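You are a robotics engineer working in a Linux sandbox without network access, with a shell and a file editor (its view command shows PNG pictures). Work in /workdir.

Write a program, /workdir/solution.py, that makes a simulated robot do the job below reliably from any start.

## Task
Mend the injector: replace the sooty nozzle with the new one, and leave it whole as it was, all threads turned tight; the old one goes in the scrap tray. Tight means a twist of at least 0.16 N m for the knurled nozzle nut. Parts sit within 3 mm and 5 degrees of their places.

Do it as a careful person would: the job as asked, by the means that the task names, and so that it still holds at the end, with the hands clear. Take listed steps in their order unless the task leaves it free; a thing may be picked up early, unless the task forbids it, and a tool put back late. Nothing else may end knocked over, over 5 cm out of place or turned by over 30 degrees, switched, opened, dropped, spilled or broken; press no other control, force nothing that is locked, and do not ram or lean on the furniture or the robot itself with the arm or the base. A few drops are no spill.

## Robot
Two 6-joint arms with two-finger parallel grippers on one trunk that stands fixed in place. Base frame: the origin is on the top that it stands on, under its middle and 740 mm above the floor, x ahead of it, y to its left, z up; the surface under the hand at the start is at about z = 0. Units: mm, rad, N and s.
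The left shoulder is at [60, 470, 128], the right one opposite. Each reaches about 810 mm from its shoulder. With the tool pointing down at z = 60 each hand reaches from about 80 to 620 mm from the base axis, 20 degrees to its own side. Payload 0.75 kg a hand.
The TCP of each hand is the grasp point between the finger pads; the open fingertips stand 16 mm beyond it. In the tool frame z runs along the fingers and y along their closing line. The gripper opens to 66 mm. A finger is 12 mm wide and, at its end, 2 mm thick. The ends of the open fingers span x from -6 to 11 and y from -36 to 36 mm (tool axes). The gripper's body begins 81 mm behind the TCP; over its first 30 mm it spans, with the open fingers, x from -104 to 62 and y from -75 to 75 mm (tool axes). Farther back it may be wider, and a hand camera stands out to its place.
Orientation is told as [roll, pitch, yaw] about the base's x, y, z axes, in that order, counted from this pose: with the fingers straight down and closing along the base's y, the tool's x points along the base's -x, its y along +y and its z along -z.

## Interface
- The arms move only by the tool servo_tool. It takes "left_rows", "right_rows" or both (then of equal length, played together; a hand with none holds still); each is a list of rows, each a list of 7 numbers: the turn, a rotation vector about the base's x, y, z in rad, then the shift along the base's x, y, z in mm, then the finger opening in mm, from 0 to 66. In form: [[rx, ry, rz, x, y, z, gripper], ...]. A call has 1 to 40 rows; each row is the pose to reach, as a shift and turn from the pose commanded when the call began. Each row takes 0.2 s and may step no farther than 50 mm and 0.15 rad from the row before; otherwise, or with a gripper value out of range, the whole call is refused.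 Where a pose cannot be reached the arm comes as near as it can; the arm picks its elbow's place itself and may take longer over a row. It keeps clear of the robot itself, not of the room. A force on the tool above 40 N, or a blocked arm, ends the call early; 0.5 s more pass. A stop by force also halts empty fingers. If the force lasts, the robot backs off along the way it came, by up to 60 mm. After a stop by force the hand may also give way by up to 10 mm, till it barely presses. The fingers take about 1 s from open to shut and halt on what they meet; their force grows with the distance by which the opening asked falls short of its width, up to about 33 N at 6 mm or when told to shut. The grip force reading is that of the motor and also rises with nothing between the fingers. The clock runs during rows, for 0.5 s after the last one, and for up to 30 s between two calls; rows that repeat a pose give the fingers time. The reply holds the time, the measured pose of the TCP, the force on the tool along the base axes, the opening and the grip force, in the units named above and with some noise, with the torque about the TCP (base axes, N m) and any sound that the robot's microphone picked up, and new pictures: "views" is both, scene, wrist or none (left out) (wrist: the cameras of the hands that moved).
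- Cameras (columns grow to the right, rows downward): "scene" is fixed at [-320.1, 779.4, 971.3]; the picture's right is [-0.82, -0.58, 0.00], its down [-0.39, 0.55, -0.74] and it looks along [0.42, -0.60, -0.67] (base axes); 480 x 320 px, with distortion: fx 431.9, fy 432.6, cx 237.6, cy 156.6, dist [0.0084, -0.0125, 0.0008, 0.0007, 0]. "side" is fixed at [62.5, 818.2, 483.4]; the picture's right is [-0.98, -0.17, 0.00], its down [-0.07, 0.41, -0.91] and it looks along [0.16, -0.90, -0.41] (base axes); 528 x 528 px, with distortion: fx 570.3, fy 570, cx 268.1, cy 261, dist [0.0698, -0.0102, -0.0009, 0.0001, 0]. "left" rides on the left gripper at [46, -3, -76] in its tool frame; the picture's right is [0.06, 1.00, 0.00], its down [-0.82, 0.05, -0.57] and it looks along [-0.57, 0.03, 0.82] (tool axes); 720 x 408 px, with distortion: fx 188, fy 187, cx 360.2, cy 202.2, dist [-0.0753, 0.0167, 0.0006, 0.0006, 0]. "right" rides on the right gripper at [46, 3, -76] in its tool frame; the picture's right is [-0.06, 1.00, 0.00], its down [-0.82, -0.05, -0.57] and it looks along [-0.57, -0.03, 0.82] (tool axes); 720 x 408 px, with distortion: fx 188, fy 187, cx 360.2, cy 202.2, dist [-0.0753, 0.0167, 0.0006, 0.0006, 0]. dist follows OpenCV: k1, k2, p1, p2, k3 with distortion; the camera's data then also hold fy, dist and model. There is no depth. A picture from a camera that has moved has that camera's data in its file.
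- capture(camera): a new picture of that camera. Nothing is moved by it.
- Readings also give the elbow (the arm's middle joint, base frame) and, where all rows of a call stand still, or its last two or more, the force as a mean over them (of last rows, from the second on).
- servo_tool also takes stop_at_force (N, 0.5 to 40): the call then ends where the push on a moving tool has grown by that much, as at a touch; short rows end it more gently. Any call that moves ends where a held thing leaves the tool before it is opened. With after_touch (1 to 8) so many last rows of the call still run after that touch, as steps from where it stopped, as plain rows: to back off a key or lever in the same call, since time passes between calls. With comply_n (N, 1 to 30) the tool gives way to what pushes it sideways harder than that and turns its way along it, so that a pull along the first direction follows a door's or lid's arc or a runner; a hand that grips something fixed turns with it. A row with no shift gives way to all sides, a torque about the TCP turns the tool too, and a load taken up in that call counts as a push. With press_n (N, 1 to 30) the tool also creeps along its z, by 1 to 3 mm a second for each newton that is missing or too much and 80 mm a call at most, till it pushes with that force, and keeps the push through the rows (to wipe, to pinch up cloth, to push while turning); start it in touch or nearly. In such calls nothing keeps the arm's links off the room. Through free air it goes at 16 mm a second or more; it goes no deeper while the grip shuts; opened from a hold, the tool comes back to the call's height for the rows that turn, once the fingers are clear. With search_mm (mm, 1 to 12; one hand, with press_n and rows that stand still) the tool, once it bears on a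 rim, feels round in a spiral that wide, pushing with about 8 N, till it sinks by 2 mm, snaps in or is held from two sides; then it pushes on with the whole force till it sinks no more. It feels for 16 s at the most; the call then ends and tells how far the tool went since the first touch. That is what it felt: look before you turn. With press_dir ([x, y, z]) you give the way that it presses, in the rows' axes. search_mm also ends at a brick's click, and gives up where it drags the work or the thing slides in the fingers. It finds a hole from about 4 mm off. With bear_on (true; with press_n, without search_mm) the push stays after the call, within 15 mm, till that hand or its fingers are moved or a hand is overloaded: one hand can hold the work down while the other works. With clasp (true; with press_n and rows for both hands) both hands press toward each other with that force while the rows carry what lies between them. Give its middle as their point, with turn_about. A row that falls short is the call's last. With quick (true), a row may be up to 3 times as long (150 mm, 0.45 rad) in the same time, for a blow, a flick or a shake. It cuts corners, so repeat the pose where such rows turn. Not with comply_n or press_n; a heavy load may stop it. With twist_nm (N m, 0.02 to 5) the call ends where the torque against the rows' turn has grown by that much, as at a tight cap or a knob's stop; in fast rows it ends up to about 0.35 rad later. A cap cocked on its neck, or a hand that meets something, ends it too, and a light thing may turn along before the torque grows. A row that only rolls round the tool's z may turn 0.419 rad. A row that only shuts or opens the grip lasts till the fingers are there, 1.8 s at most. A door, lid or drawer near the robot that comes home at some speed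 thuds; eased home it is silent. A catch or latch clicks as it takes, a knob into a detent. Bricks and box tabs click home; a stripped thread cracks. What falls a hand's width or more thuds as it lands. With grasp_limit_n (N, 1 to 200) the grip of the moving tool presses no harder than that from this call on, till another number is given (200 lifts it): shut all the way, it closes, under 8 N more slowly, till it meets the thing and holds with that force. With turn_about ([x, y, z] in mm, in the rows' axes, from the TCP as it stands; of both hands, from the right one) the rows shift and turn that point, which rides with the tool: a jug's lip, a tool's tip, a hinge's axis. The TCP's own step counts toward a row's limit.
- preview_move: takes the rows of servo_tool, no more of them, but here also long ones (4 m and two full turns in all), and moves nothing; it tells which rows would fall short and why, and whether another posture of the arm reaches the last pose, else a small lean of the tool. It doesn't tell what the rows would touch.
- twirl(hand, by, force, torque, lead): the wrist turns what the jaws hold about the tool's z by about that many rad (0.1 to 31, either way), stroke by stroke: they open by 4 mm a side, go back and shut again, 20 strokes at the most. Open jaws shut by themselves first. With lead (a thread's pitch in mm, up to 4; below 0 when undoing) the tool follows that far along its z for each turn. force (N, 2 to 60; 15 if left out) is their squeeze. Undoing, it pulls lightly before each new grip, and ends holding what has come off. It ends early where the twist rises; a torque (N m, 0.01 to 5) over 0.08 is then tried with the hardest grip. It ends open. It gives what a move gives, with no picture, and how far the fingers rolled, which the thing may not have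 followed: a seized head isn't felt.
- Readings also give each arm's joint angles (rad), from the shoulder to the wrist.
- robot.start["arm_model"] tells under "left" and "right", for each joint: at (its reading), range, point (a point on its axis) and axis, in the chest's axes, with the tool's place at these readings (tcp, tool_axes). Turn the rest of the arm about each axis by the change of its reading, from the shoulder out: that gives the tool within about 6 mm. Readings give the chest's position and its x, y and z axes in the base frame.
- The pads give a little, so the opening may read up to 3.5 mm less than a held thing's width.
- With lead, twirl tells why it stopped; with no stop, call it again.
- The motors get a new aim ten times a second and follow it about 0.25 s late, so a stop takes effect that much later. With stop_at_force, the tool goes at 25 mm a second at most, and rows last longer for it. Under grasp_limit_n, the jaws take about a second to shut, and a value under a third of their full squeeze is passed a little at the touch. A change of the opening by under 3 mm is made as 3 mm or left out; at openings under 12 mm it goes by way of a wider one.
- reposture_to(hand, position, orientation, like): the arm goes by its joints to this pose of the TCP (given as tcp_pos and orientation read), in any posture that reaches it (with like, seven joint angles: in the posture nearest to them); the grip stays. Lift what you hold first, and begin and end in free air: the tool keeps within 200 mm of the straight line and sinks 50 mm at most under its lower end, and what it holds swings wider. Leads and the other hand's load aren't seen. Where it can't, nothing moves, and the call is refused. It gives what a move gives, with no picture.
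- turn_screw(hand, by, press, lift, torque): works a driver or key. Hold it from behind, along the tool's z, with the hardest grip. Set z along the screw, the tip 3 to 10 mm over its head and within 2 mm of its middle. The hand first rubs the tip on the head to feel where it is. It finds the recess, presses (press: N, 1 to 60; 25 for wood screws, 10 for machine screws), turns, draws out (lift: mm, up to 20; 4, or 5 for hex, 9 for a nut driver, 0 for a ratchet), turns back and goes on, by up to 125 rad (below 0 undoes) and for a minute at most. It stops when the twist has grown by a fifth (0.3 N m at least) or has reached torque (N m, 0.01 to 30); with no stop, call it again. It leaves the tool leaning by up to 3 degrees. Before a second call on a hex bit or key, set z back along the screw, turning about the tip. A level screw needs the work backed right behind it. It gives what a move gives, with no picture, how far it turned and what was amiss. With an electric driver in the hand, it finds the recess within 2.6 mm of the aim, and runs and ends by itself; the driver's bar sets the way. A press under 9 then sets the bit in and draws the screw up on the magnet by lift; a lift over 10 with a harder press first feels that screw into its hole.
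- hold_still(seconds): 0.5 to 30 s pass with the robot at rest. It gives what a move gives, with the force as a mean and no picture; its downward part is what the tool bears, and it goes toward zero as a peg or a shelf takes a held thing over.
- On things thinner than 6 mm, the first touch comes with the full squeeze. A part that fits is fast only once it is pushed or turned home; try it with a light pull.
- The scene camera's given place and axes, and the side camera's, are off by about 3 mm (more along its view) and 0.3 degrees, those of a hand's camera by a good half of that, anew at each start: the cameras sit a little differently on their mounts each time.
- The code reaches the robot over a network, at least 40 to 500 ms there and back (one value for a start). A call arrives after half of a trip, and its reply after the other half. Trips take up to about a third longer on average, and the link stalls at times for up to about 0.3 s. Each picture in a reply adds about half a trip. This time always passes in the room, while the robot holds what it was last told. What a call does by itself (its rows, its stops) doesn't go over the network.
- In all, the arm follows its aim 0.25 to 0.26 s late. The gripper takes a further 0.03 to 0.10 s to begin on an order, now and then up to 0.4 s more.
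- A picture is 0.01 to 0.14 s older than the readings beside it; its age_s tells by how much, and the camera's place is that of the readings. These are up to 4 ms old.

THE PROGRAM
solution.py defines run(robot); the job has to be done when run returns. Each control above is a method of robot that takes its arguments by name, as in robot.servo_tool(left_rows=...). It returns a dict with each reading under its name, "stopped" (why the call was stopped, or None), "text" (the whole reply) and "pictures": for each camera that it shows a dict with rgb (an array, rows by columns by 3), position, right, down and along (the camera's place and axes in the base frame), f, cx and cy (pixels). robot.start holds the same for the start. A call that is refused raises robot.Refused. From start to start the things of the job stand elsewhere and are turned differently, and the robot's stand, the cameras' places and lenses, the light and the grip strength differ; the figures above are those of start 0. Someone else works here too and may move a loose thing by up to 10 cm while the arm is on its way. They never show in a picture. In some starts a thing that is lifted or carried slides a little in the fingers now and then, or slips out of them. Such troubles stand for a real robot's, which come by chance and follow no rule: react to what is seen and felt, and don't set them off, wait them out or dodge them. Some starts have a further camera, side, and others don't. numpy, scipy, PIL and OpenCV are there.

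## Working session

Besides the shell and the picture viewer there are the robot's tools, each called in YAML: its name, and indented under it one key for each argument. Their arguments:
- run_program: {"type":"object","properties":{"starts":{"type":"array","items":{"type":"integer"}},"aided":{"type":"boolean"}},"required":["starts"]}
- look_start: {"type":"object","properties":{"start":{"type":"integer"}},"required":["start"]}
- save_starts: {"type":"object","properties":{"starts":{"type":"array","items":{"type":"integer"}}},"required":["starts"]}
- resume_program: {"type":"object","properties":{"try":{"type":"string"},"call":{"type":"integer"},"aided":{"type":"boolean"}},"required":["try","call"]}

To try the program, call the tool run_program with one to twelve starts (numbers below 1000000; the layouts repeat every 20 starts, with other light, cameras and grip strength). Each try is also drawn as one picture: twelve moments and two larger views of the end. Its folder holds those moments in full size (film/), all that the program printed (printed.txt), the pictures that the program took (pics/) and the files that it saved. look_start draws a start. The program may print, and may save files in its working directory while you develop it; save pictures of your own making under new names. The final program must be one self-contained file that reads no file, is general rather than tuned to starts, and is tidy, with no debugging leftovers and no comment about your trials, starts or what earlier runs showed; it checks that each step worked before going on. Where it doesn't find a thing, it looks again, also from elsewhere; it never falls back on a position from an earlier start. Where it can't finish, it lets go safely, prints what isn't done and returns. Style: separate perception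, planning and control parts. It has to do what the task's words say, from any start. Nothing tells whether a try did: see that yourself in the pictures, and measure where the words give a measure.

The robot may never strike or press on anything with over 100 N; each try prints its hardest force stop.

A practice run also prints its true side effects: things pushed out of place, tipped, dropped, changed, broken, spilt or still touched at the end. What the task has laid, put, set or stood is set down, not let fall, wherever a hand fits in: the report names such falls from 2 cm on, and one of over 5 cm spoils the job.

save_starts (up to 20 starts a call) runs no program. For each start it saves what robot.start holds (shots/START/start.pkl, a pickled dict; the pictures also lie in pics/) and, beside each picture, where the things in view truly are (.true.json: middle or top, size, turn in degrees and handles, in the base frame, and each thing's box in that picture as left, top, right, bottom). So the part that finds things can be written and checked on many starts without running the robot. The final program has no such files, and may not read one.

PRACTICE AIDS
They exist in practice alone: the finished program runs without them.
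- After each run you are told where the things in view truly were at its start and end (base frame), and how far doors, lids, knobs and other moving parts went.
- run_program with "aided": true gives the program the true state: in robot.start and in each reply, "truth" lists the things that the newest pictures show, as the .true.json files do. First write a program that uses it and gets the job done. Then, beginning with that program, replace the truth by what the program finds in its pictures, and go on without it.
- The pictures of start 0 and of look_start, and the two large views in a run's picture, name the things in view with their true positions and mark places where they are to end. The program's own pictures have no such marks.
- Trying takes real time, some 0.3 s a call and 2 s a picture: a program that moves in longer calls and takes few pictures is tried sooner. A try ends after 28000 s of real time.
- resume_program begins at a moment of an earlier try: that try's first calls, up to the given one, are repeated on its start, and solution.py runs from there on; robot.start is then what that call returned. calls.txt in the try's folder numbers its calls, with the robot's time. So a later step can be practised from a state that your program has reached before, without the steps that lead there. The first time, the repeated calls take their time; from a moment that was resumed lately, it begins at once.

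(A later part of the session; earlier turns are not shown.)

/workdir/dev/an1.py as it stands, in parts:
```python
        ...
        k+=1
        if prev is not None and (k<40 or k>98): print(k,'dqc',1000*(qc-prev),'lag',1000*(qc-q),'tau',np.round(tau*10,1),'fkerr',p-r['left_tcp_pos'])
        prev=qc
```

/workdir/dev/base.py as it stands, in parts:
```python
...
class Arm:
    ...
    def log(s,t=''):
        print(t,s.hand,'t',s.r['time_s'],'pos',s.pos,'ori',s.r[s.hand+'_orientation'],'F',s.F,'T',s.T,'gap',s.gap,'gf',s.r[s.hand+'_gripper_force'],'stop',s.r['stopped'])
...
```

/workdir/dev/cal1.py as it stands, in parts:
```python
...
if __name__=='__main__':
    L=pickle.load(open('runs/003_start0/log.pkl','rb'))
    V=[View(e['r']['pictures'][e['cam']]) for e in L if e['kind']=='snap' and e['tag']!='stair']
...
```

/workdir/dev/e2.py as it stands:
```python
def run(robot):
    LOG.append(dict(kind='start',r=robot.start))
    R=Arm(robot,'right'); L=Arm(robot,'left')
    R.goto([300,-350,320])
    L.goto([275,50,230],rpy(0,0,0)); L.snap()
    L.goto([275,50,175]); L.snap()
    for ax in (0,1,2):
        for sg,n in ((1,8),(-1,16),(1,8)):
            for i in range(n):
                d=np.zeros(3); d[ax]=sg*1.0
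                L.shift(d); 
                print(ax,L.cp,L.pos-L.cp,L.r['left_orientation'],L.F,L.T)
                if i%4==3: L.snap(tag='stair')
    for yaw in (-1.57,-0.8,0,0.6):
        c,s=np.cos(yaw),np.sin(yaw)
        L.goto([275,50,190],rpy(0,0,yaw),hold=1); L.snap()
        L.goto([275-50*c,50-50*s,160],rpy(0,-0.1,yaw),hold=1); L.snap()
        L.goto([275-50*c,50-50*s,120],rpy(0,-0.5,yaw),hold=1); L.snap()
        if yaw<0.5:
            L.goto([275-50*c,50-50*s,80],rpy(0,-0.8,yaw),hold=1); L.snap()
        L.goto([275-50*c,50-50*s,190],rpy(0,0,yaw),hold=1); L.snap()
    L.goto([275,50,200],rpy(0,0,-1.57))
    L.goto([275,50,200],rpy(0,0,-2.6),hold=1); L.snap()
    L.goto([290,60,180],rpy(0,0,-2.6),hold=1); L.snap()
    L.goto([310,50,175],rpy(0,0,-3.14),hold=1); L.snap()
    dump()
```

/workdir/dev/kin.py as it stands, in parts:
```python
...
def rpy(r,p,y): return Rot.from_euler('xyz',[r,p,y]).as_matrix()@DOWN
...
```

View /workdir/v/a.png

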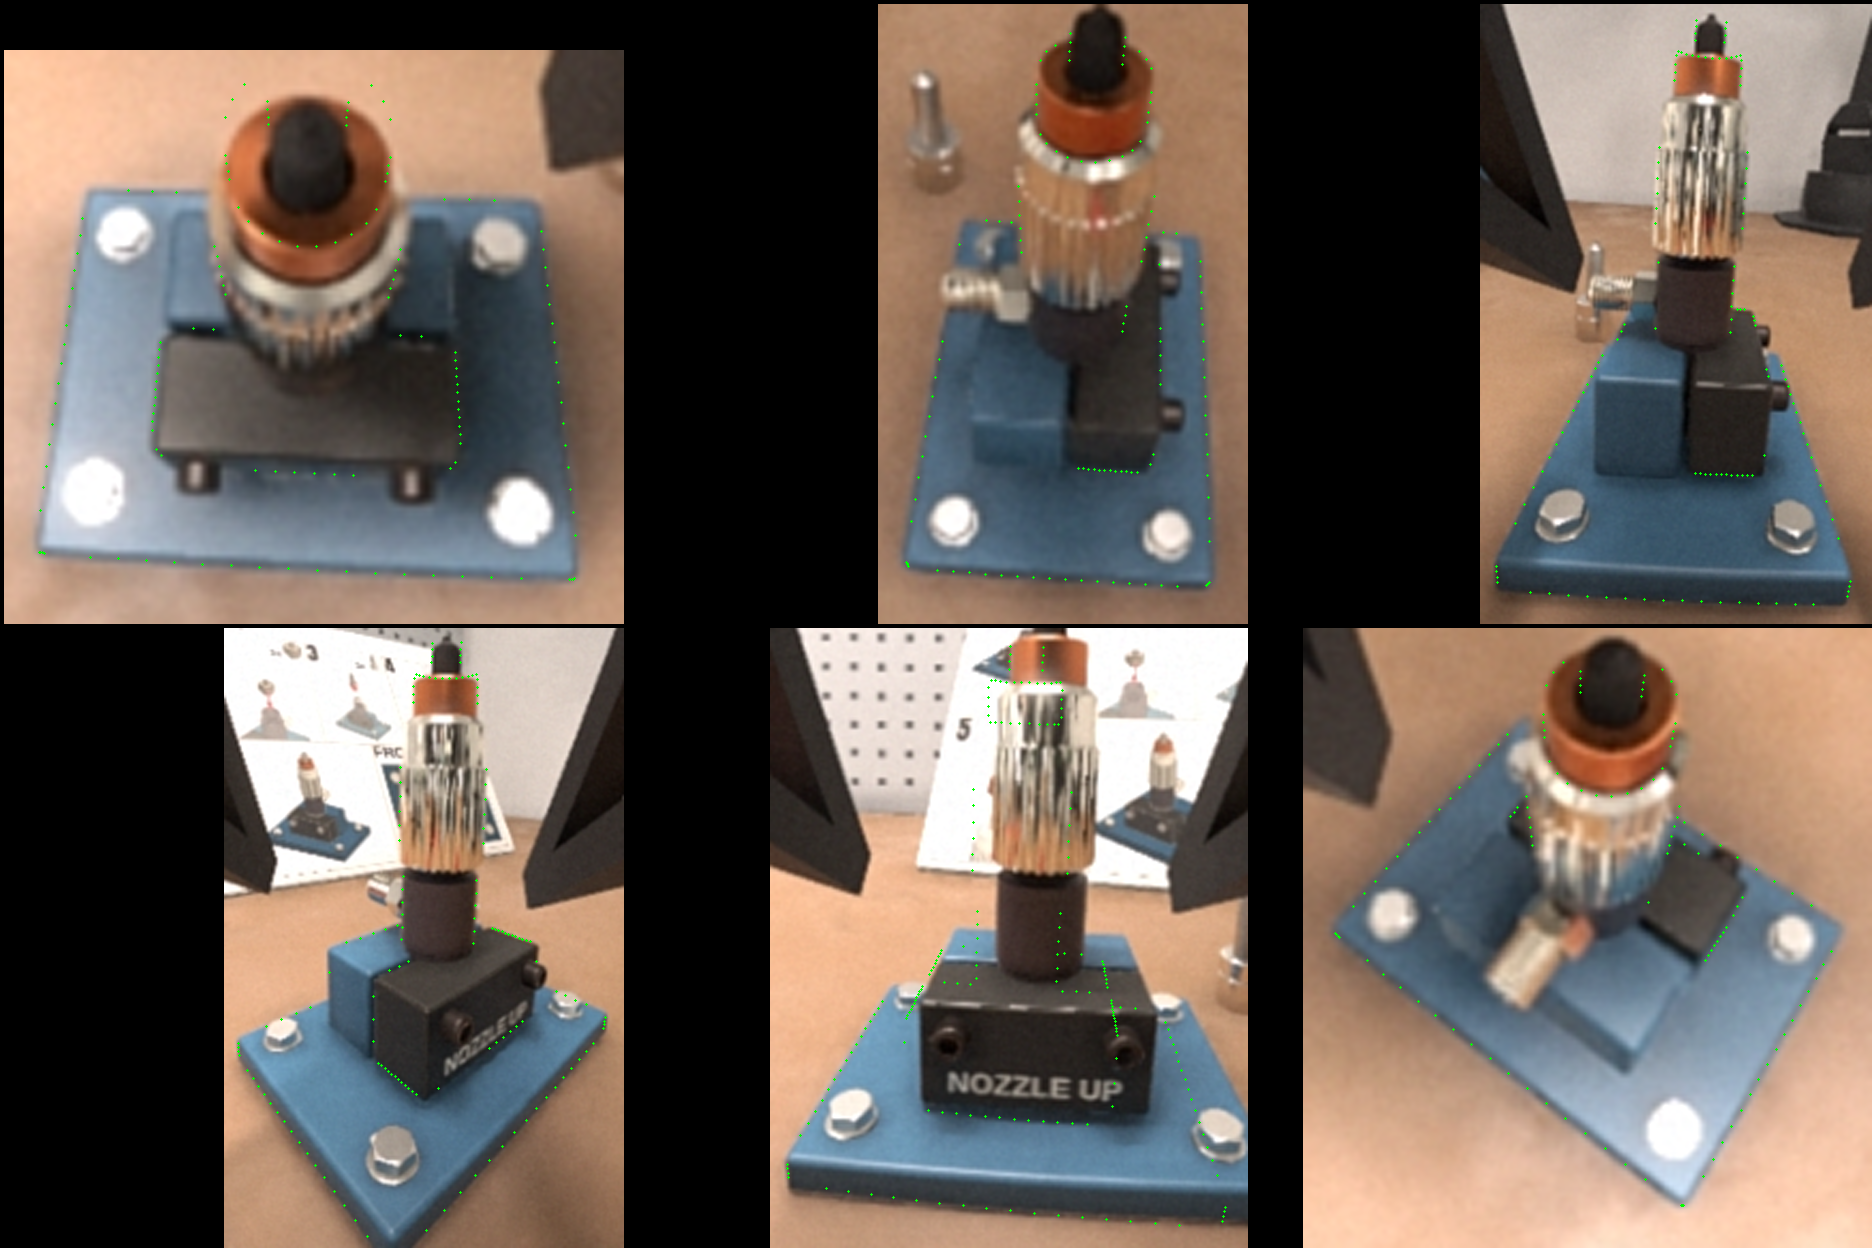

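```bash
cd /workdir; cat > dev/an2.py <<'E'
import pickle,sys,cv2; sys.path.insert(0,'dev')
from kin import *
np.set_printoptions(precision=2,suppress=True,linewidth=200)
ims=[]
for s in range(20):
    st=pickle.load(open(f'shots/{s}/start.pkl','rb'))
    for h in ('left','right'):
        p=st['pictures'][h]; R=rpy(*st[h+'_orientation'])
        if s<8: print(s,h,R.T@(p['position']-st[h+'_tcp_pos']),R.T@p['along'],R.T@p['right'],p['f'],p['fy'],p['cx'],p['cy'],p['dist'],p['rgb'].shape,st[h+'_finger_gap'])
        ims.append(cv2.resize(p['rgb'][::-1,::-1,::-1],(384,218),interpolation=cv2.INTER_AREA))
cv2.imwrite('v/a.png',np.vstack([np.hstack(ims[i:i+5]) for i in range(0,40,5)]))
E
python3 dev/an2.py
```

```text
0 left [ 46.57  -2.92 -75.48] [-0.57  0.03  0.82] [ 0.06  1.   -0.  ] 188.0 187.0 360.2 202.2 [-0.08  0.02  0.    0.    0.  ] (408, 720, 3) 66.1
0 right [ 46.78   2.57 -77.2 ] [-0.57 -0.04  0.82] [-0.06  1.    0.  ] 188.0 187.0 360.2 202.2 [-0.08  0.02  0.    0.    0.  ] (408, 720, 3) 66.1
1 left [ 46.28  -2.87 -75.71] [-0.57  0.03  0.82] [0.06 1.   0.  ] 188.0 187.0 360.2 202.2 [-0.08  0.02  0.    0.    0.  ] (408, 720, 3) 65.9
1 right [ 46.28   2.72 -77.2 ] [-0.57 -0.03  0.82] [-0.06  1.    0.  ] 188.0 187.0 360.2 202.2 [-0.08  0.02  0.    0.    0.  ] (408, 720, 3) 65.9
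2 left [ 46.02  -2.74 -75.51] [-0.57  0.04  0.82] [ 0.06  1.   -0.  ] 188.0 187.0 360.2 202.2 [-0.08  0.02  0.    0.    0.  ] (408, 720, 3) 66.1
2 right [ 46.18   3.05 -76.99] [-0.58 -0.03  0.82] [-0.06  1.   -0.  ] 188.0 187.0 360.2 202.2 [-0.08  0.02  0.    0.    0.  ] (408, 720, 3) 66.1
3 left [ 46.67  -3.34 -75.6 ] [-0.57  0.04  0.82] [ 0.06  1.   -0.  ] 188.0 187.0 360.2 202.2 [-0.08  0.02  0.    0.    0.  ] (408, 720, 3) 66.0
3 right [ 46.74   2.5  -77.2 ] [-0.57 -0.03  0.82] [-0.06  1.    0.  ] 188.0 187.0 360.2 202.2 [-0.08  0.02  0.    0.    0.  ] (408, 720, 3) 66.0
4 left [ 46.37  -2.92 -75.  ] [-0.57  0.03  0.82] [0.06 1.   0.  ] 188.0 187.0 360.2 202.2 [-0.08  0.02  0.    0.    0.  ] (408, 720, 3) 66.0
4 right [ 45.99   2.61 -77.  ] [-0.57 -0.04  0.82] [-0.06  1.    0.  ] 188.0 187.0 360.2 202.2 [-0.08  0.02  0.    0.    0.  ] (408, 720, 3) 66.0
5 left [ 46.45  -3.14 -75.23] [-0.57  0.04  0.82] [ 0.06  1.   -0.  ] 188.0 187.0 360.2 202.2 [-0.08  0.02  0.    0.    0.  ] (408, 720, 3) 65.9
5 right [ 46.54   2.51 -76.9 ] [-0.57 -0.03  0.82] [-0.06  1.   -0.  ] 188.0 187.0 360.2 202.2 [-0.08  0.02  0.    0.    0.  ] (408, 720, 3) 65.9
6 left [ 46.67  -2.81 -75.5 ] [-0.58  0.03  0.82] [0.06 1.   0.  ] 188.0 187.0 360.2 202.2 [-0.08  0.02  0.    0.    0.  ] (408, 720, 3) 65.9
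6 right [ 46.43   2.67 -77.01] [-0.58 -0.03  0.82] [-0.06  1.   -0.  ] 188.0 187.0 360.2 202.2 [-0.08  0.02  0.    0.    0.  ] (408, 720, 3) 65.9
7 left [ 46.22  -2.49 -75.28] [-0.57  0.04  0.82] [ 0.06  1.   -0.  ] 188.0 187.0 360.2 202.2 [-0.08  0.02  0.    0.    0.  ] (408, 720, 3) 66.0
7 right [ 46.4    2.65 -77.44] [-0.57 -0.04  0.82] [-0.06  1.   -0.  ] 188.0 187.0 360.2 202.2 [-0.08  0.02  0.    0.    0.  ] (408, 720, 3) 66.0
```

View /workdir/v/a.png

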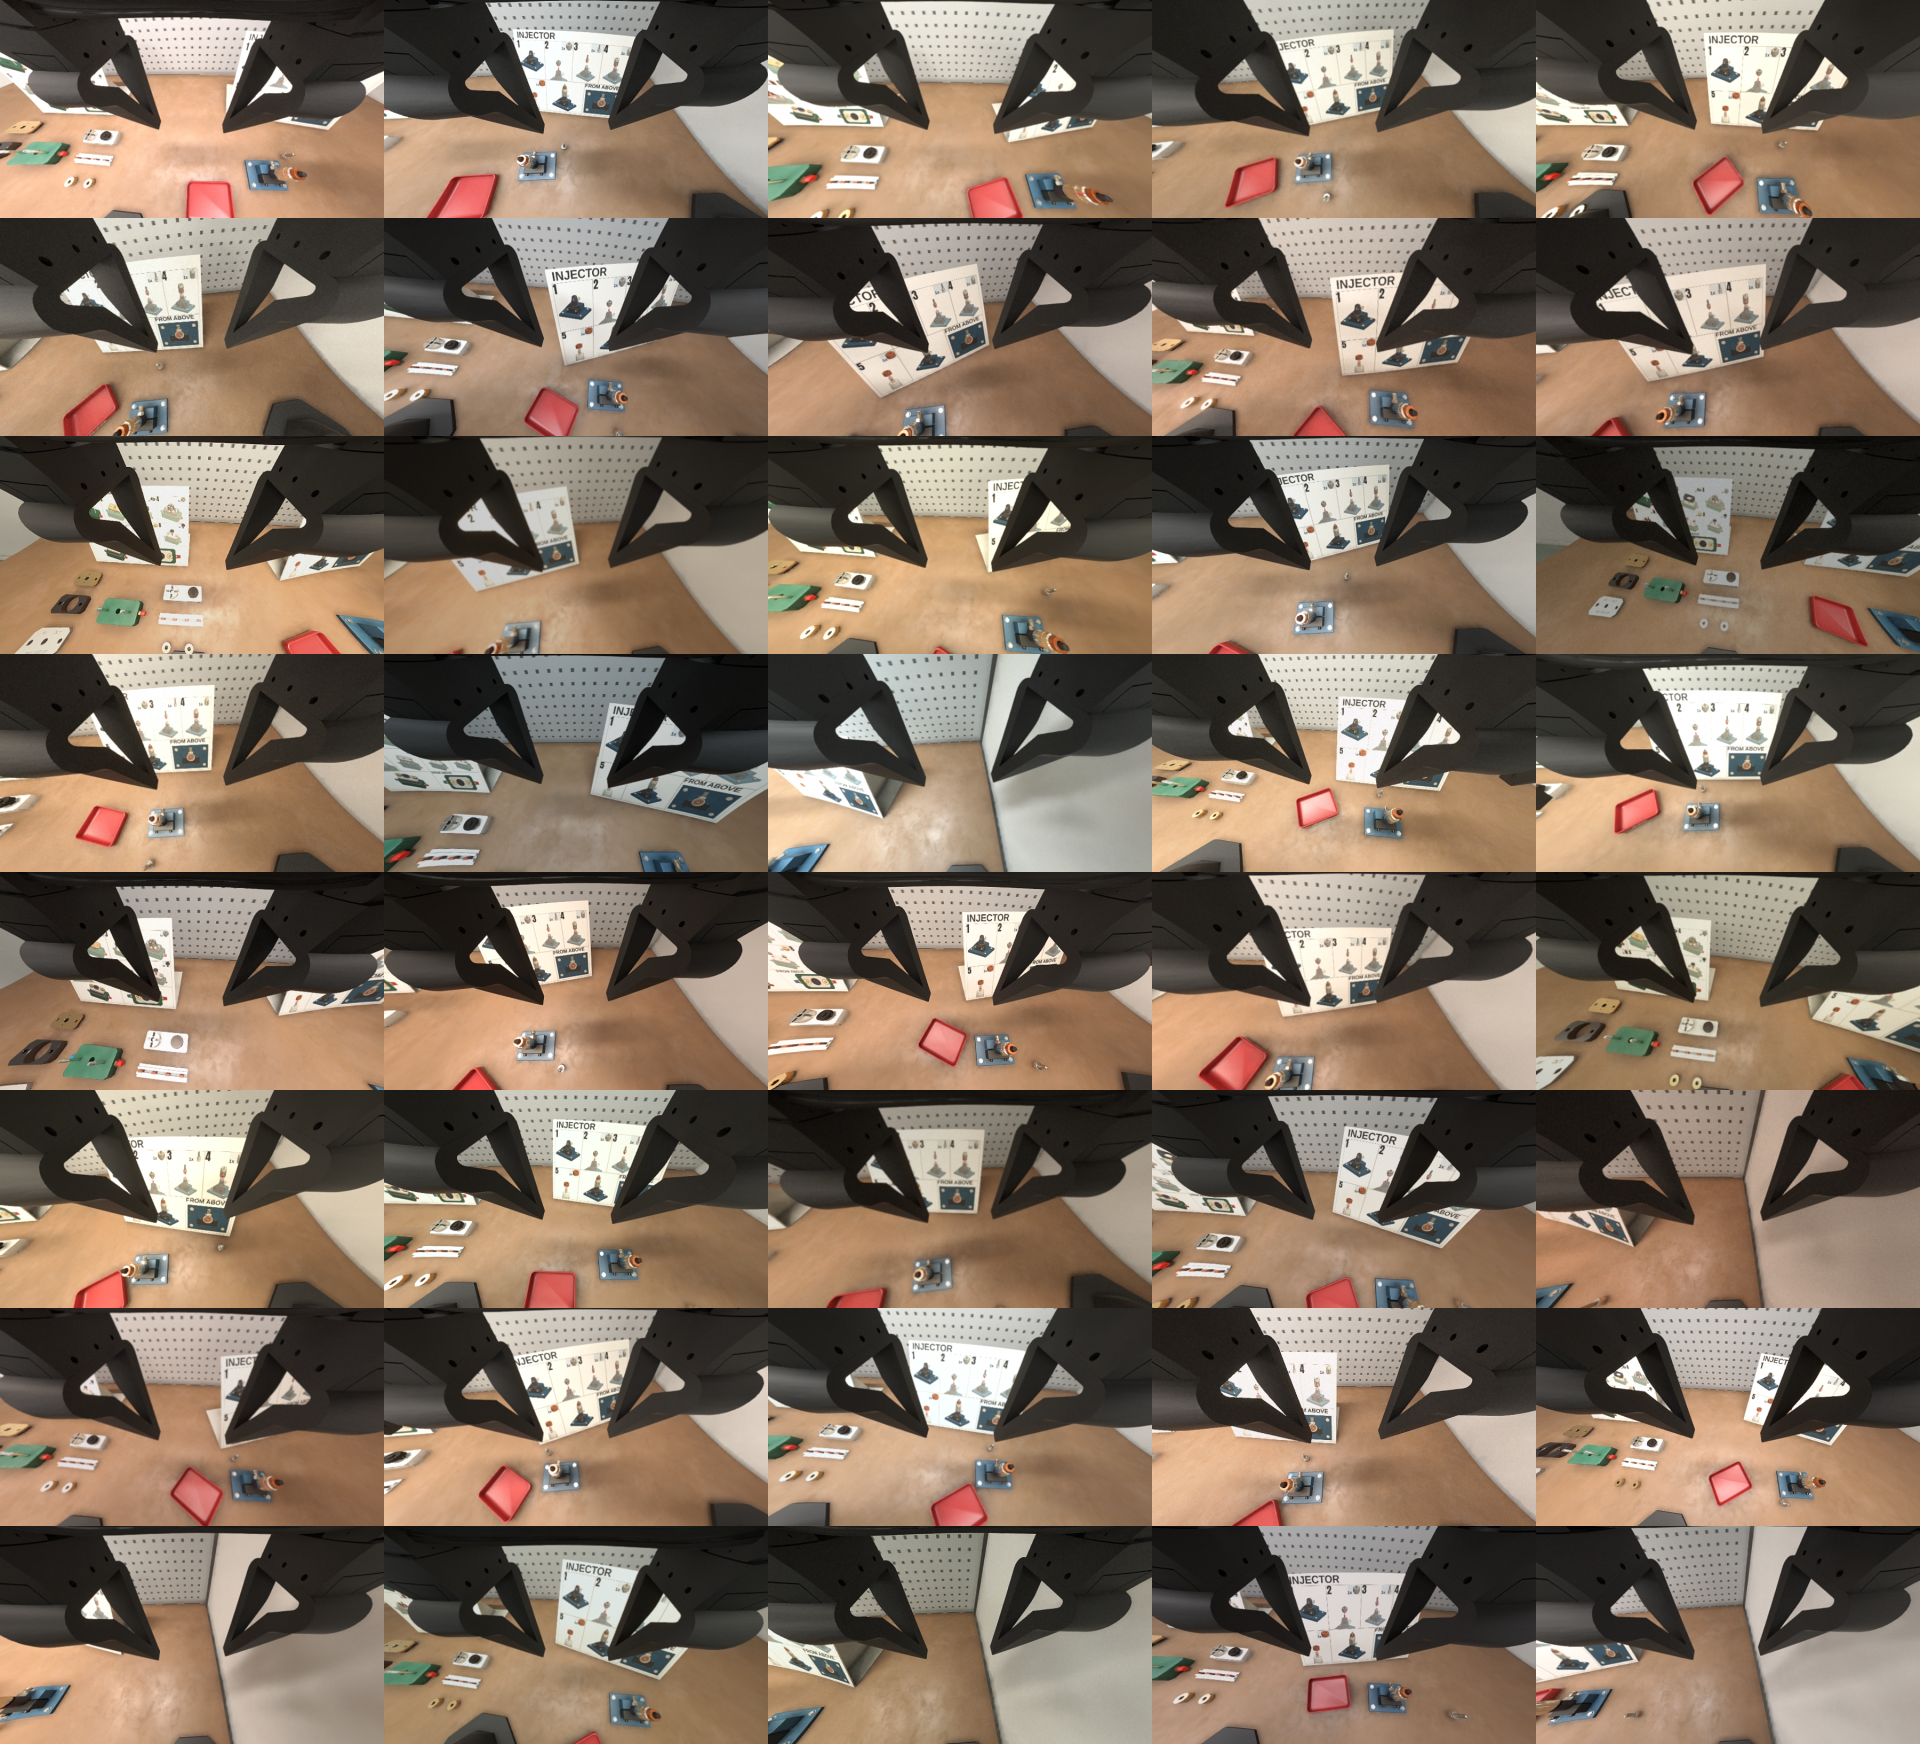

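```bash
cd /workdir; cat > dev/an3.py <<'E'
import pickle,sys,cv2; sys.path.insert(0,'dev')
from kin import *
np.set_printoptions(precision=2,suppress=True,linewidth=200)
L=pickle.load(open('runs/003_start0/log.pkl','rb'))
A=[];B=[]
for e in L:
    if e['kind']=='snap':
        p=e['r']['pictures']['left']; r=e['last']; R=rpy(*r['left_orientation'])
        Rc=np.array([p['right'],p['down'],p['along']]).T
        A.append(R.T@(p['position']-r['left_tcp_pos'])); B.append(np.degrees(Rot.from_matrix(R.T@Rc).as_rotvec()))
A=np.array(A);B=np.array(B); print(A[:14].T);print(B[:14].T); print(A.mean(0),A.std(0),B.mean(0),B.std(0))
for h in ('left','right'):
    A=[];B=[]
    for s in range(20):
        st=pickle.load(open(f'shots/{s}/start.pkl','rb'))
        p=st['pictures'][h]; R=rpy(*st[h+'_orientation']); Rc=np.array([p['right'],p['down'],p['along']]).T
        A.append(R.T@(p['position']-st[h+'_tcp_pos'])); B.append(np.degrees(Rot.from_matrix(R.T@Rc).as_rotvec()))
    print(h,np.mean(A,0),np.std(A,0),np.mean(B,0),np.std(B,0))
st=pickle.load(open(f'shots/8/start.pkl','rb'))
im=st['pictures']['right']['rgb'][140:380,170:360,::-1].astype(float)
im=(255*(im/255)**0.5).astype(np.uint8)
im=cv2.resize(im,None,fx=4,fy=4,interpolation=cv2.INTER_CUBIC)
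for x in range(180,360,20): cv2.putText(im,str(x),((x-170)*4,12),0,0.4,(0,0,255)); cv2.line(im,((x-170)*4+2,0),((x-170)*4+2,960),(0,255,0),1)
for y in range(160,380,20): cv2.putText(im,str(y),(0,(y-140)*4),0,0.4,(0,0,255)); cv2.line(im,(0,(y-140)*4+2),(760,(y-140)*4+2),(0,255,0),1)
cv2.imwrite('v/a.png',im)
E
python3 dev/an3.py
```

```text
[[ 46.68  47.2   46.51  46.66  46.85  46.55  46.9   46.84  46.69  46.95  46.39  46.79  46.54  46.91]
 [ -2.93  -2.65  -2.91  -2.86  -2.63  -2.97  -2.59  -3.01  -2.9   -2.88  -2.96  -2.78  -2.81  -2.85]
 [-74.96 -74.08 -75.05 -75.13 -75.13 -75.27 -74.7  -75.09 -75.18 -74.87 -75.06 -75.21 -75.15 -75.15]]
[[-28.06 -28.07 -28.02 -28.04 -28.03 -28.12 -28.01 -28.1  -28.   -28.13 -28.11 -28.05 -27.97 -28.1 ]
 [-26.64 -26.51 -26.53 -26.51 -26.5  -26.45 -26.49 -26.54 -26.52 -26.51 -26.48 -26.55 -26.49 -26.52]
 [ 83.66  83.67  83.71  83.7   83.63  83.61  83.64  83.72  83.69  83.62  83.73  83.69  83.77  83.66]]
[ 46.77  -2.82 -75.16] [0.29 0.2  0.25] [-28.06 -26.52  83.69] [0.05 0.05 0.04]
left [ 46.45  -2.79 -75.36] [0.25 0.25 0.22] [-28.08 -26.44  83.61] [0.05 0.08 0.06]
right [ 46.48   2.76 -77.03] [0.21 0.2  0.22] [-26.87 -28.52  90.21] [0.07 0.08 0.06]
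```

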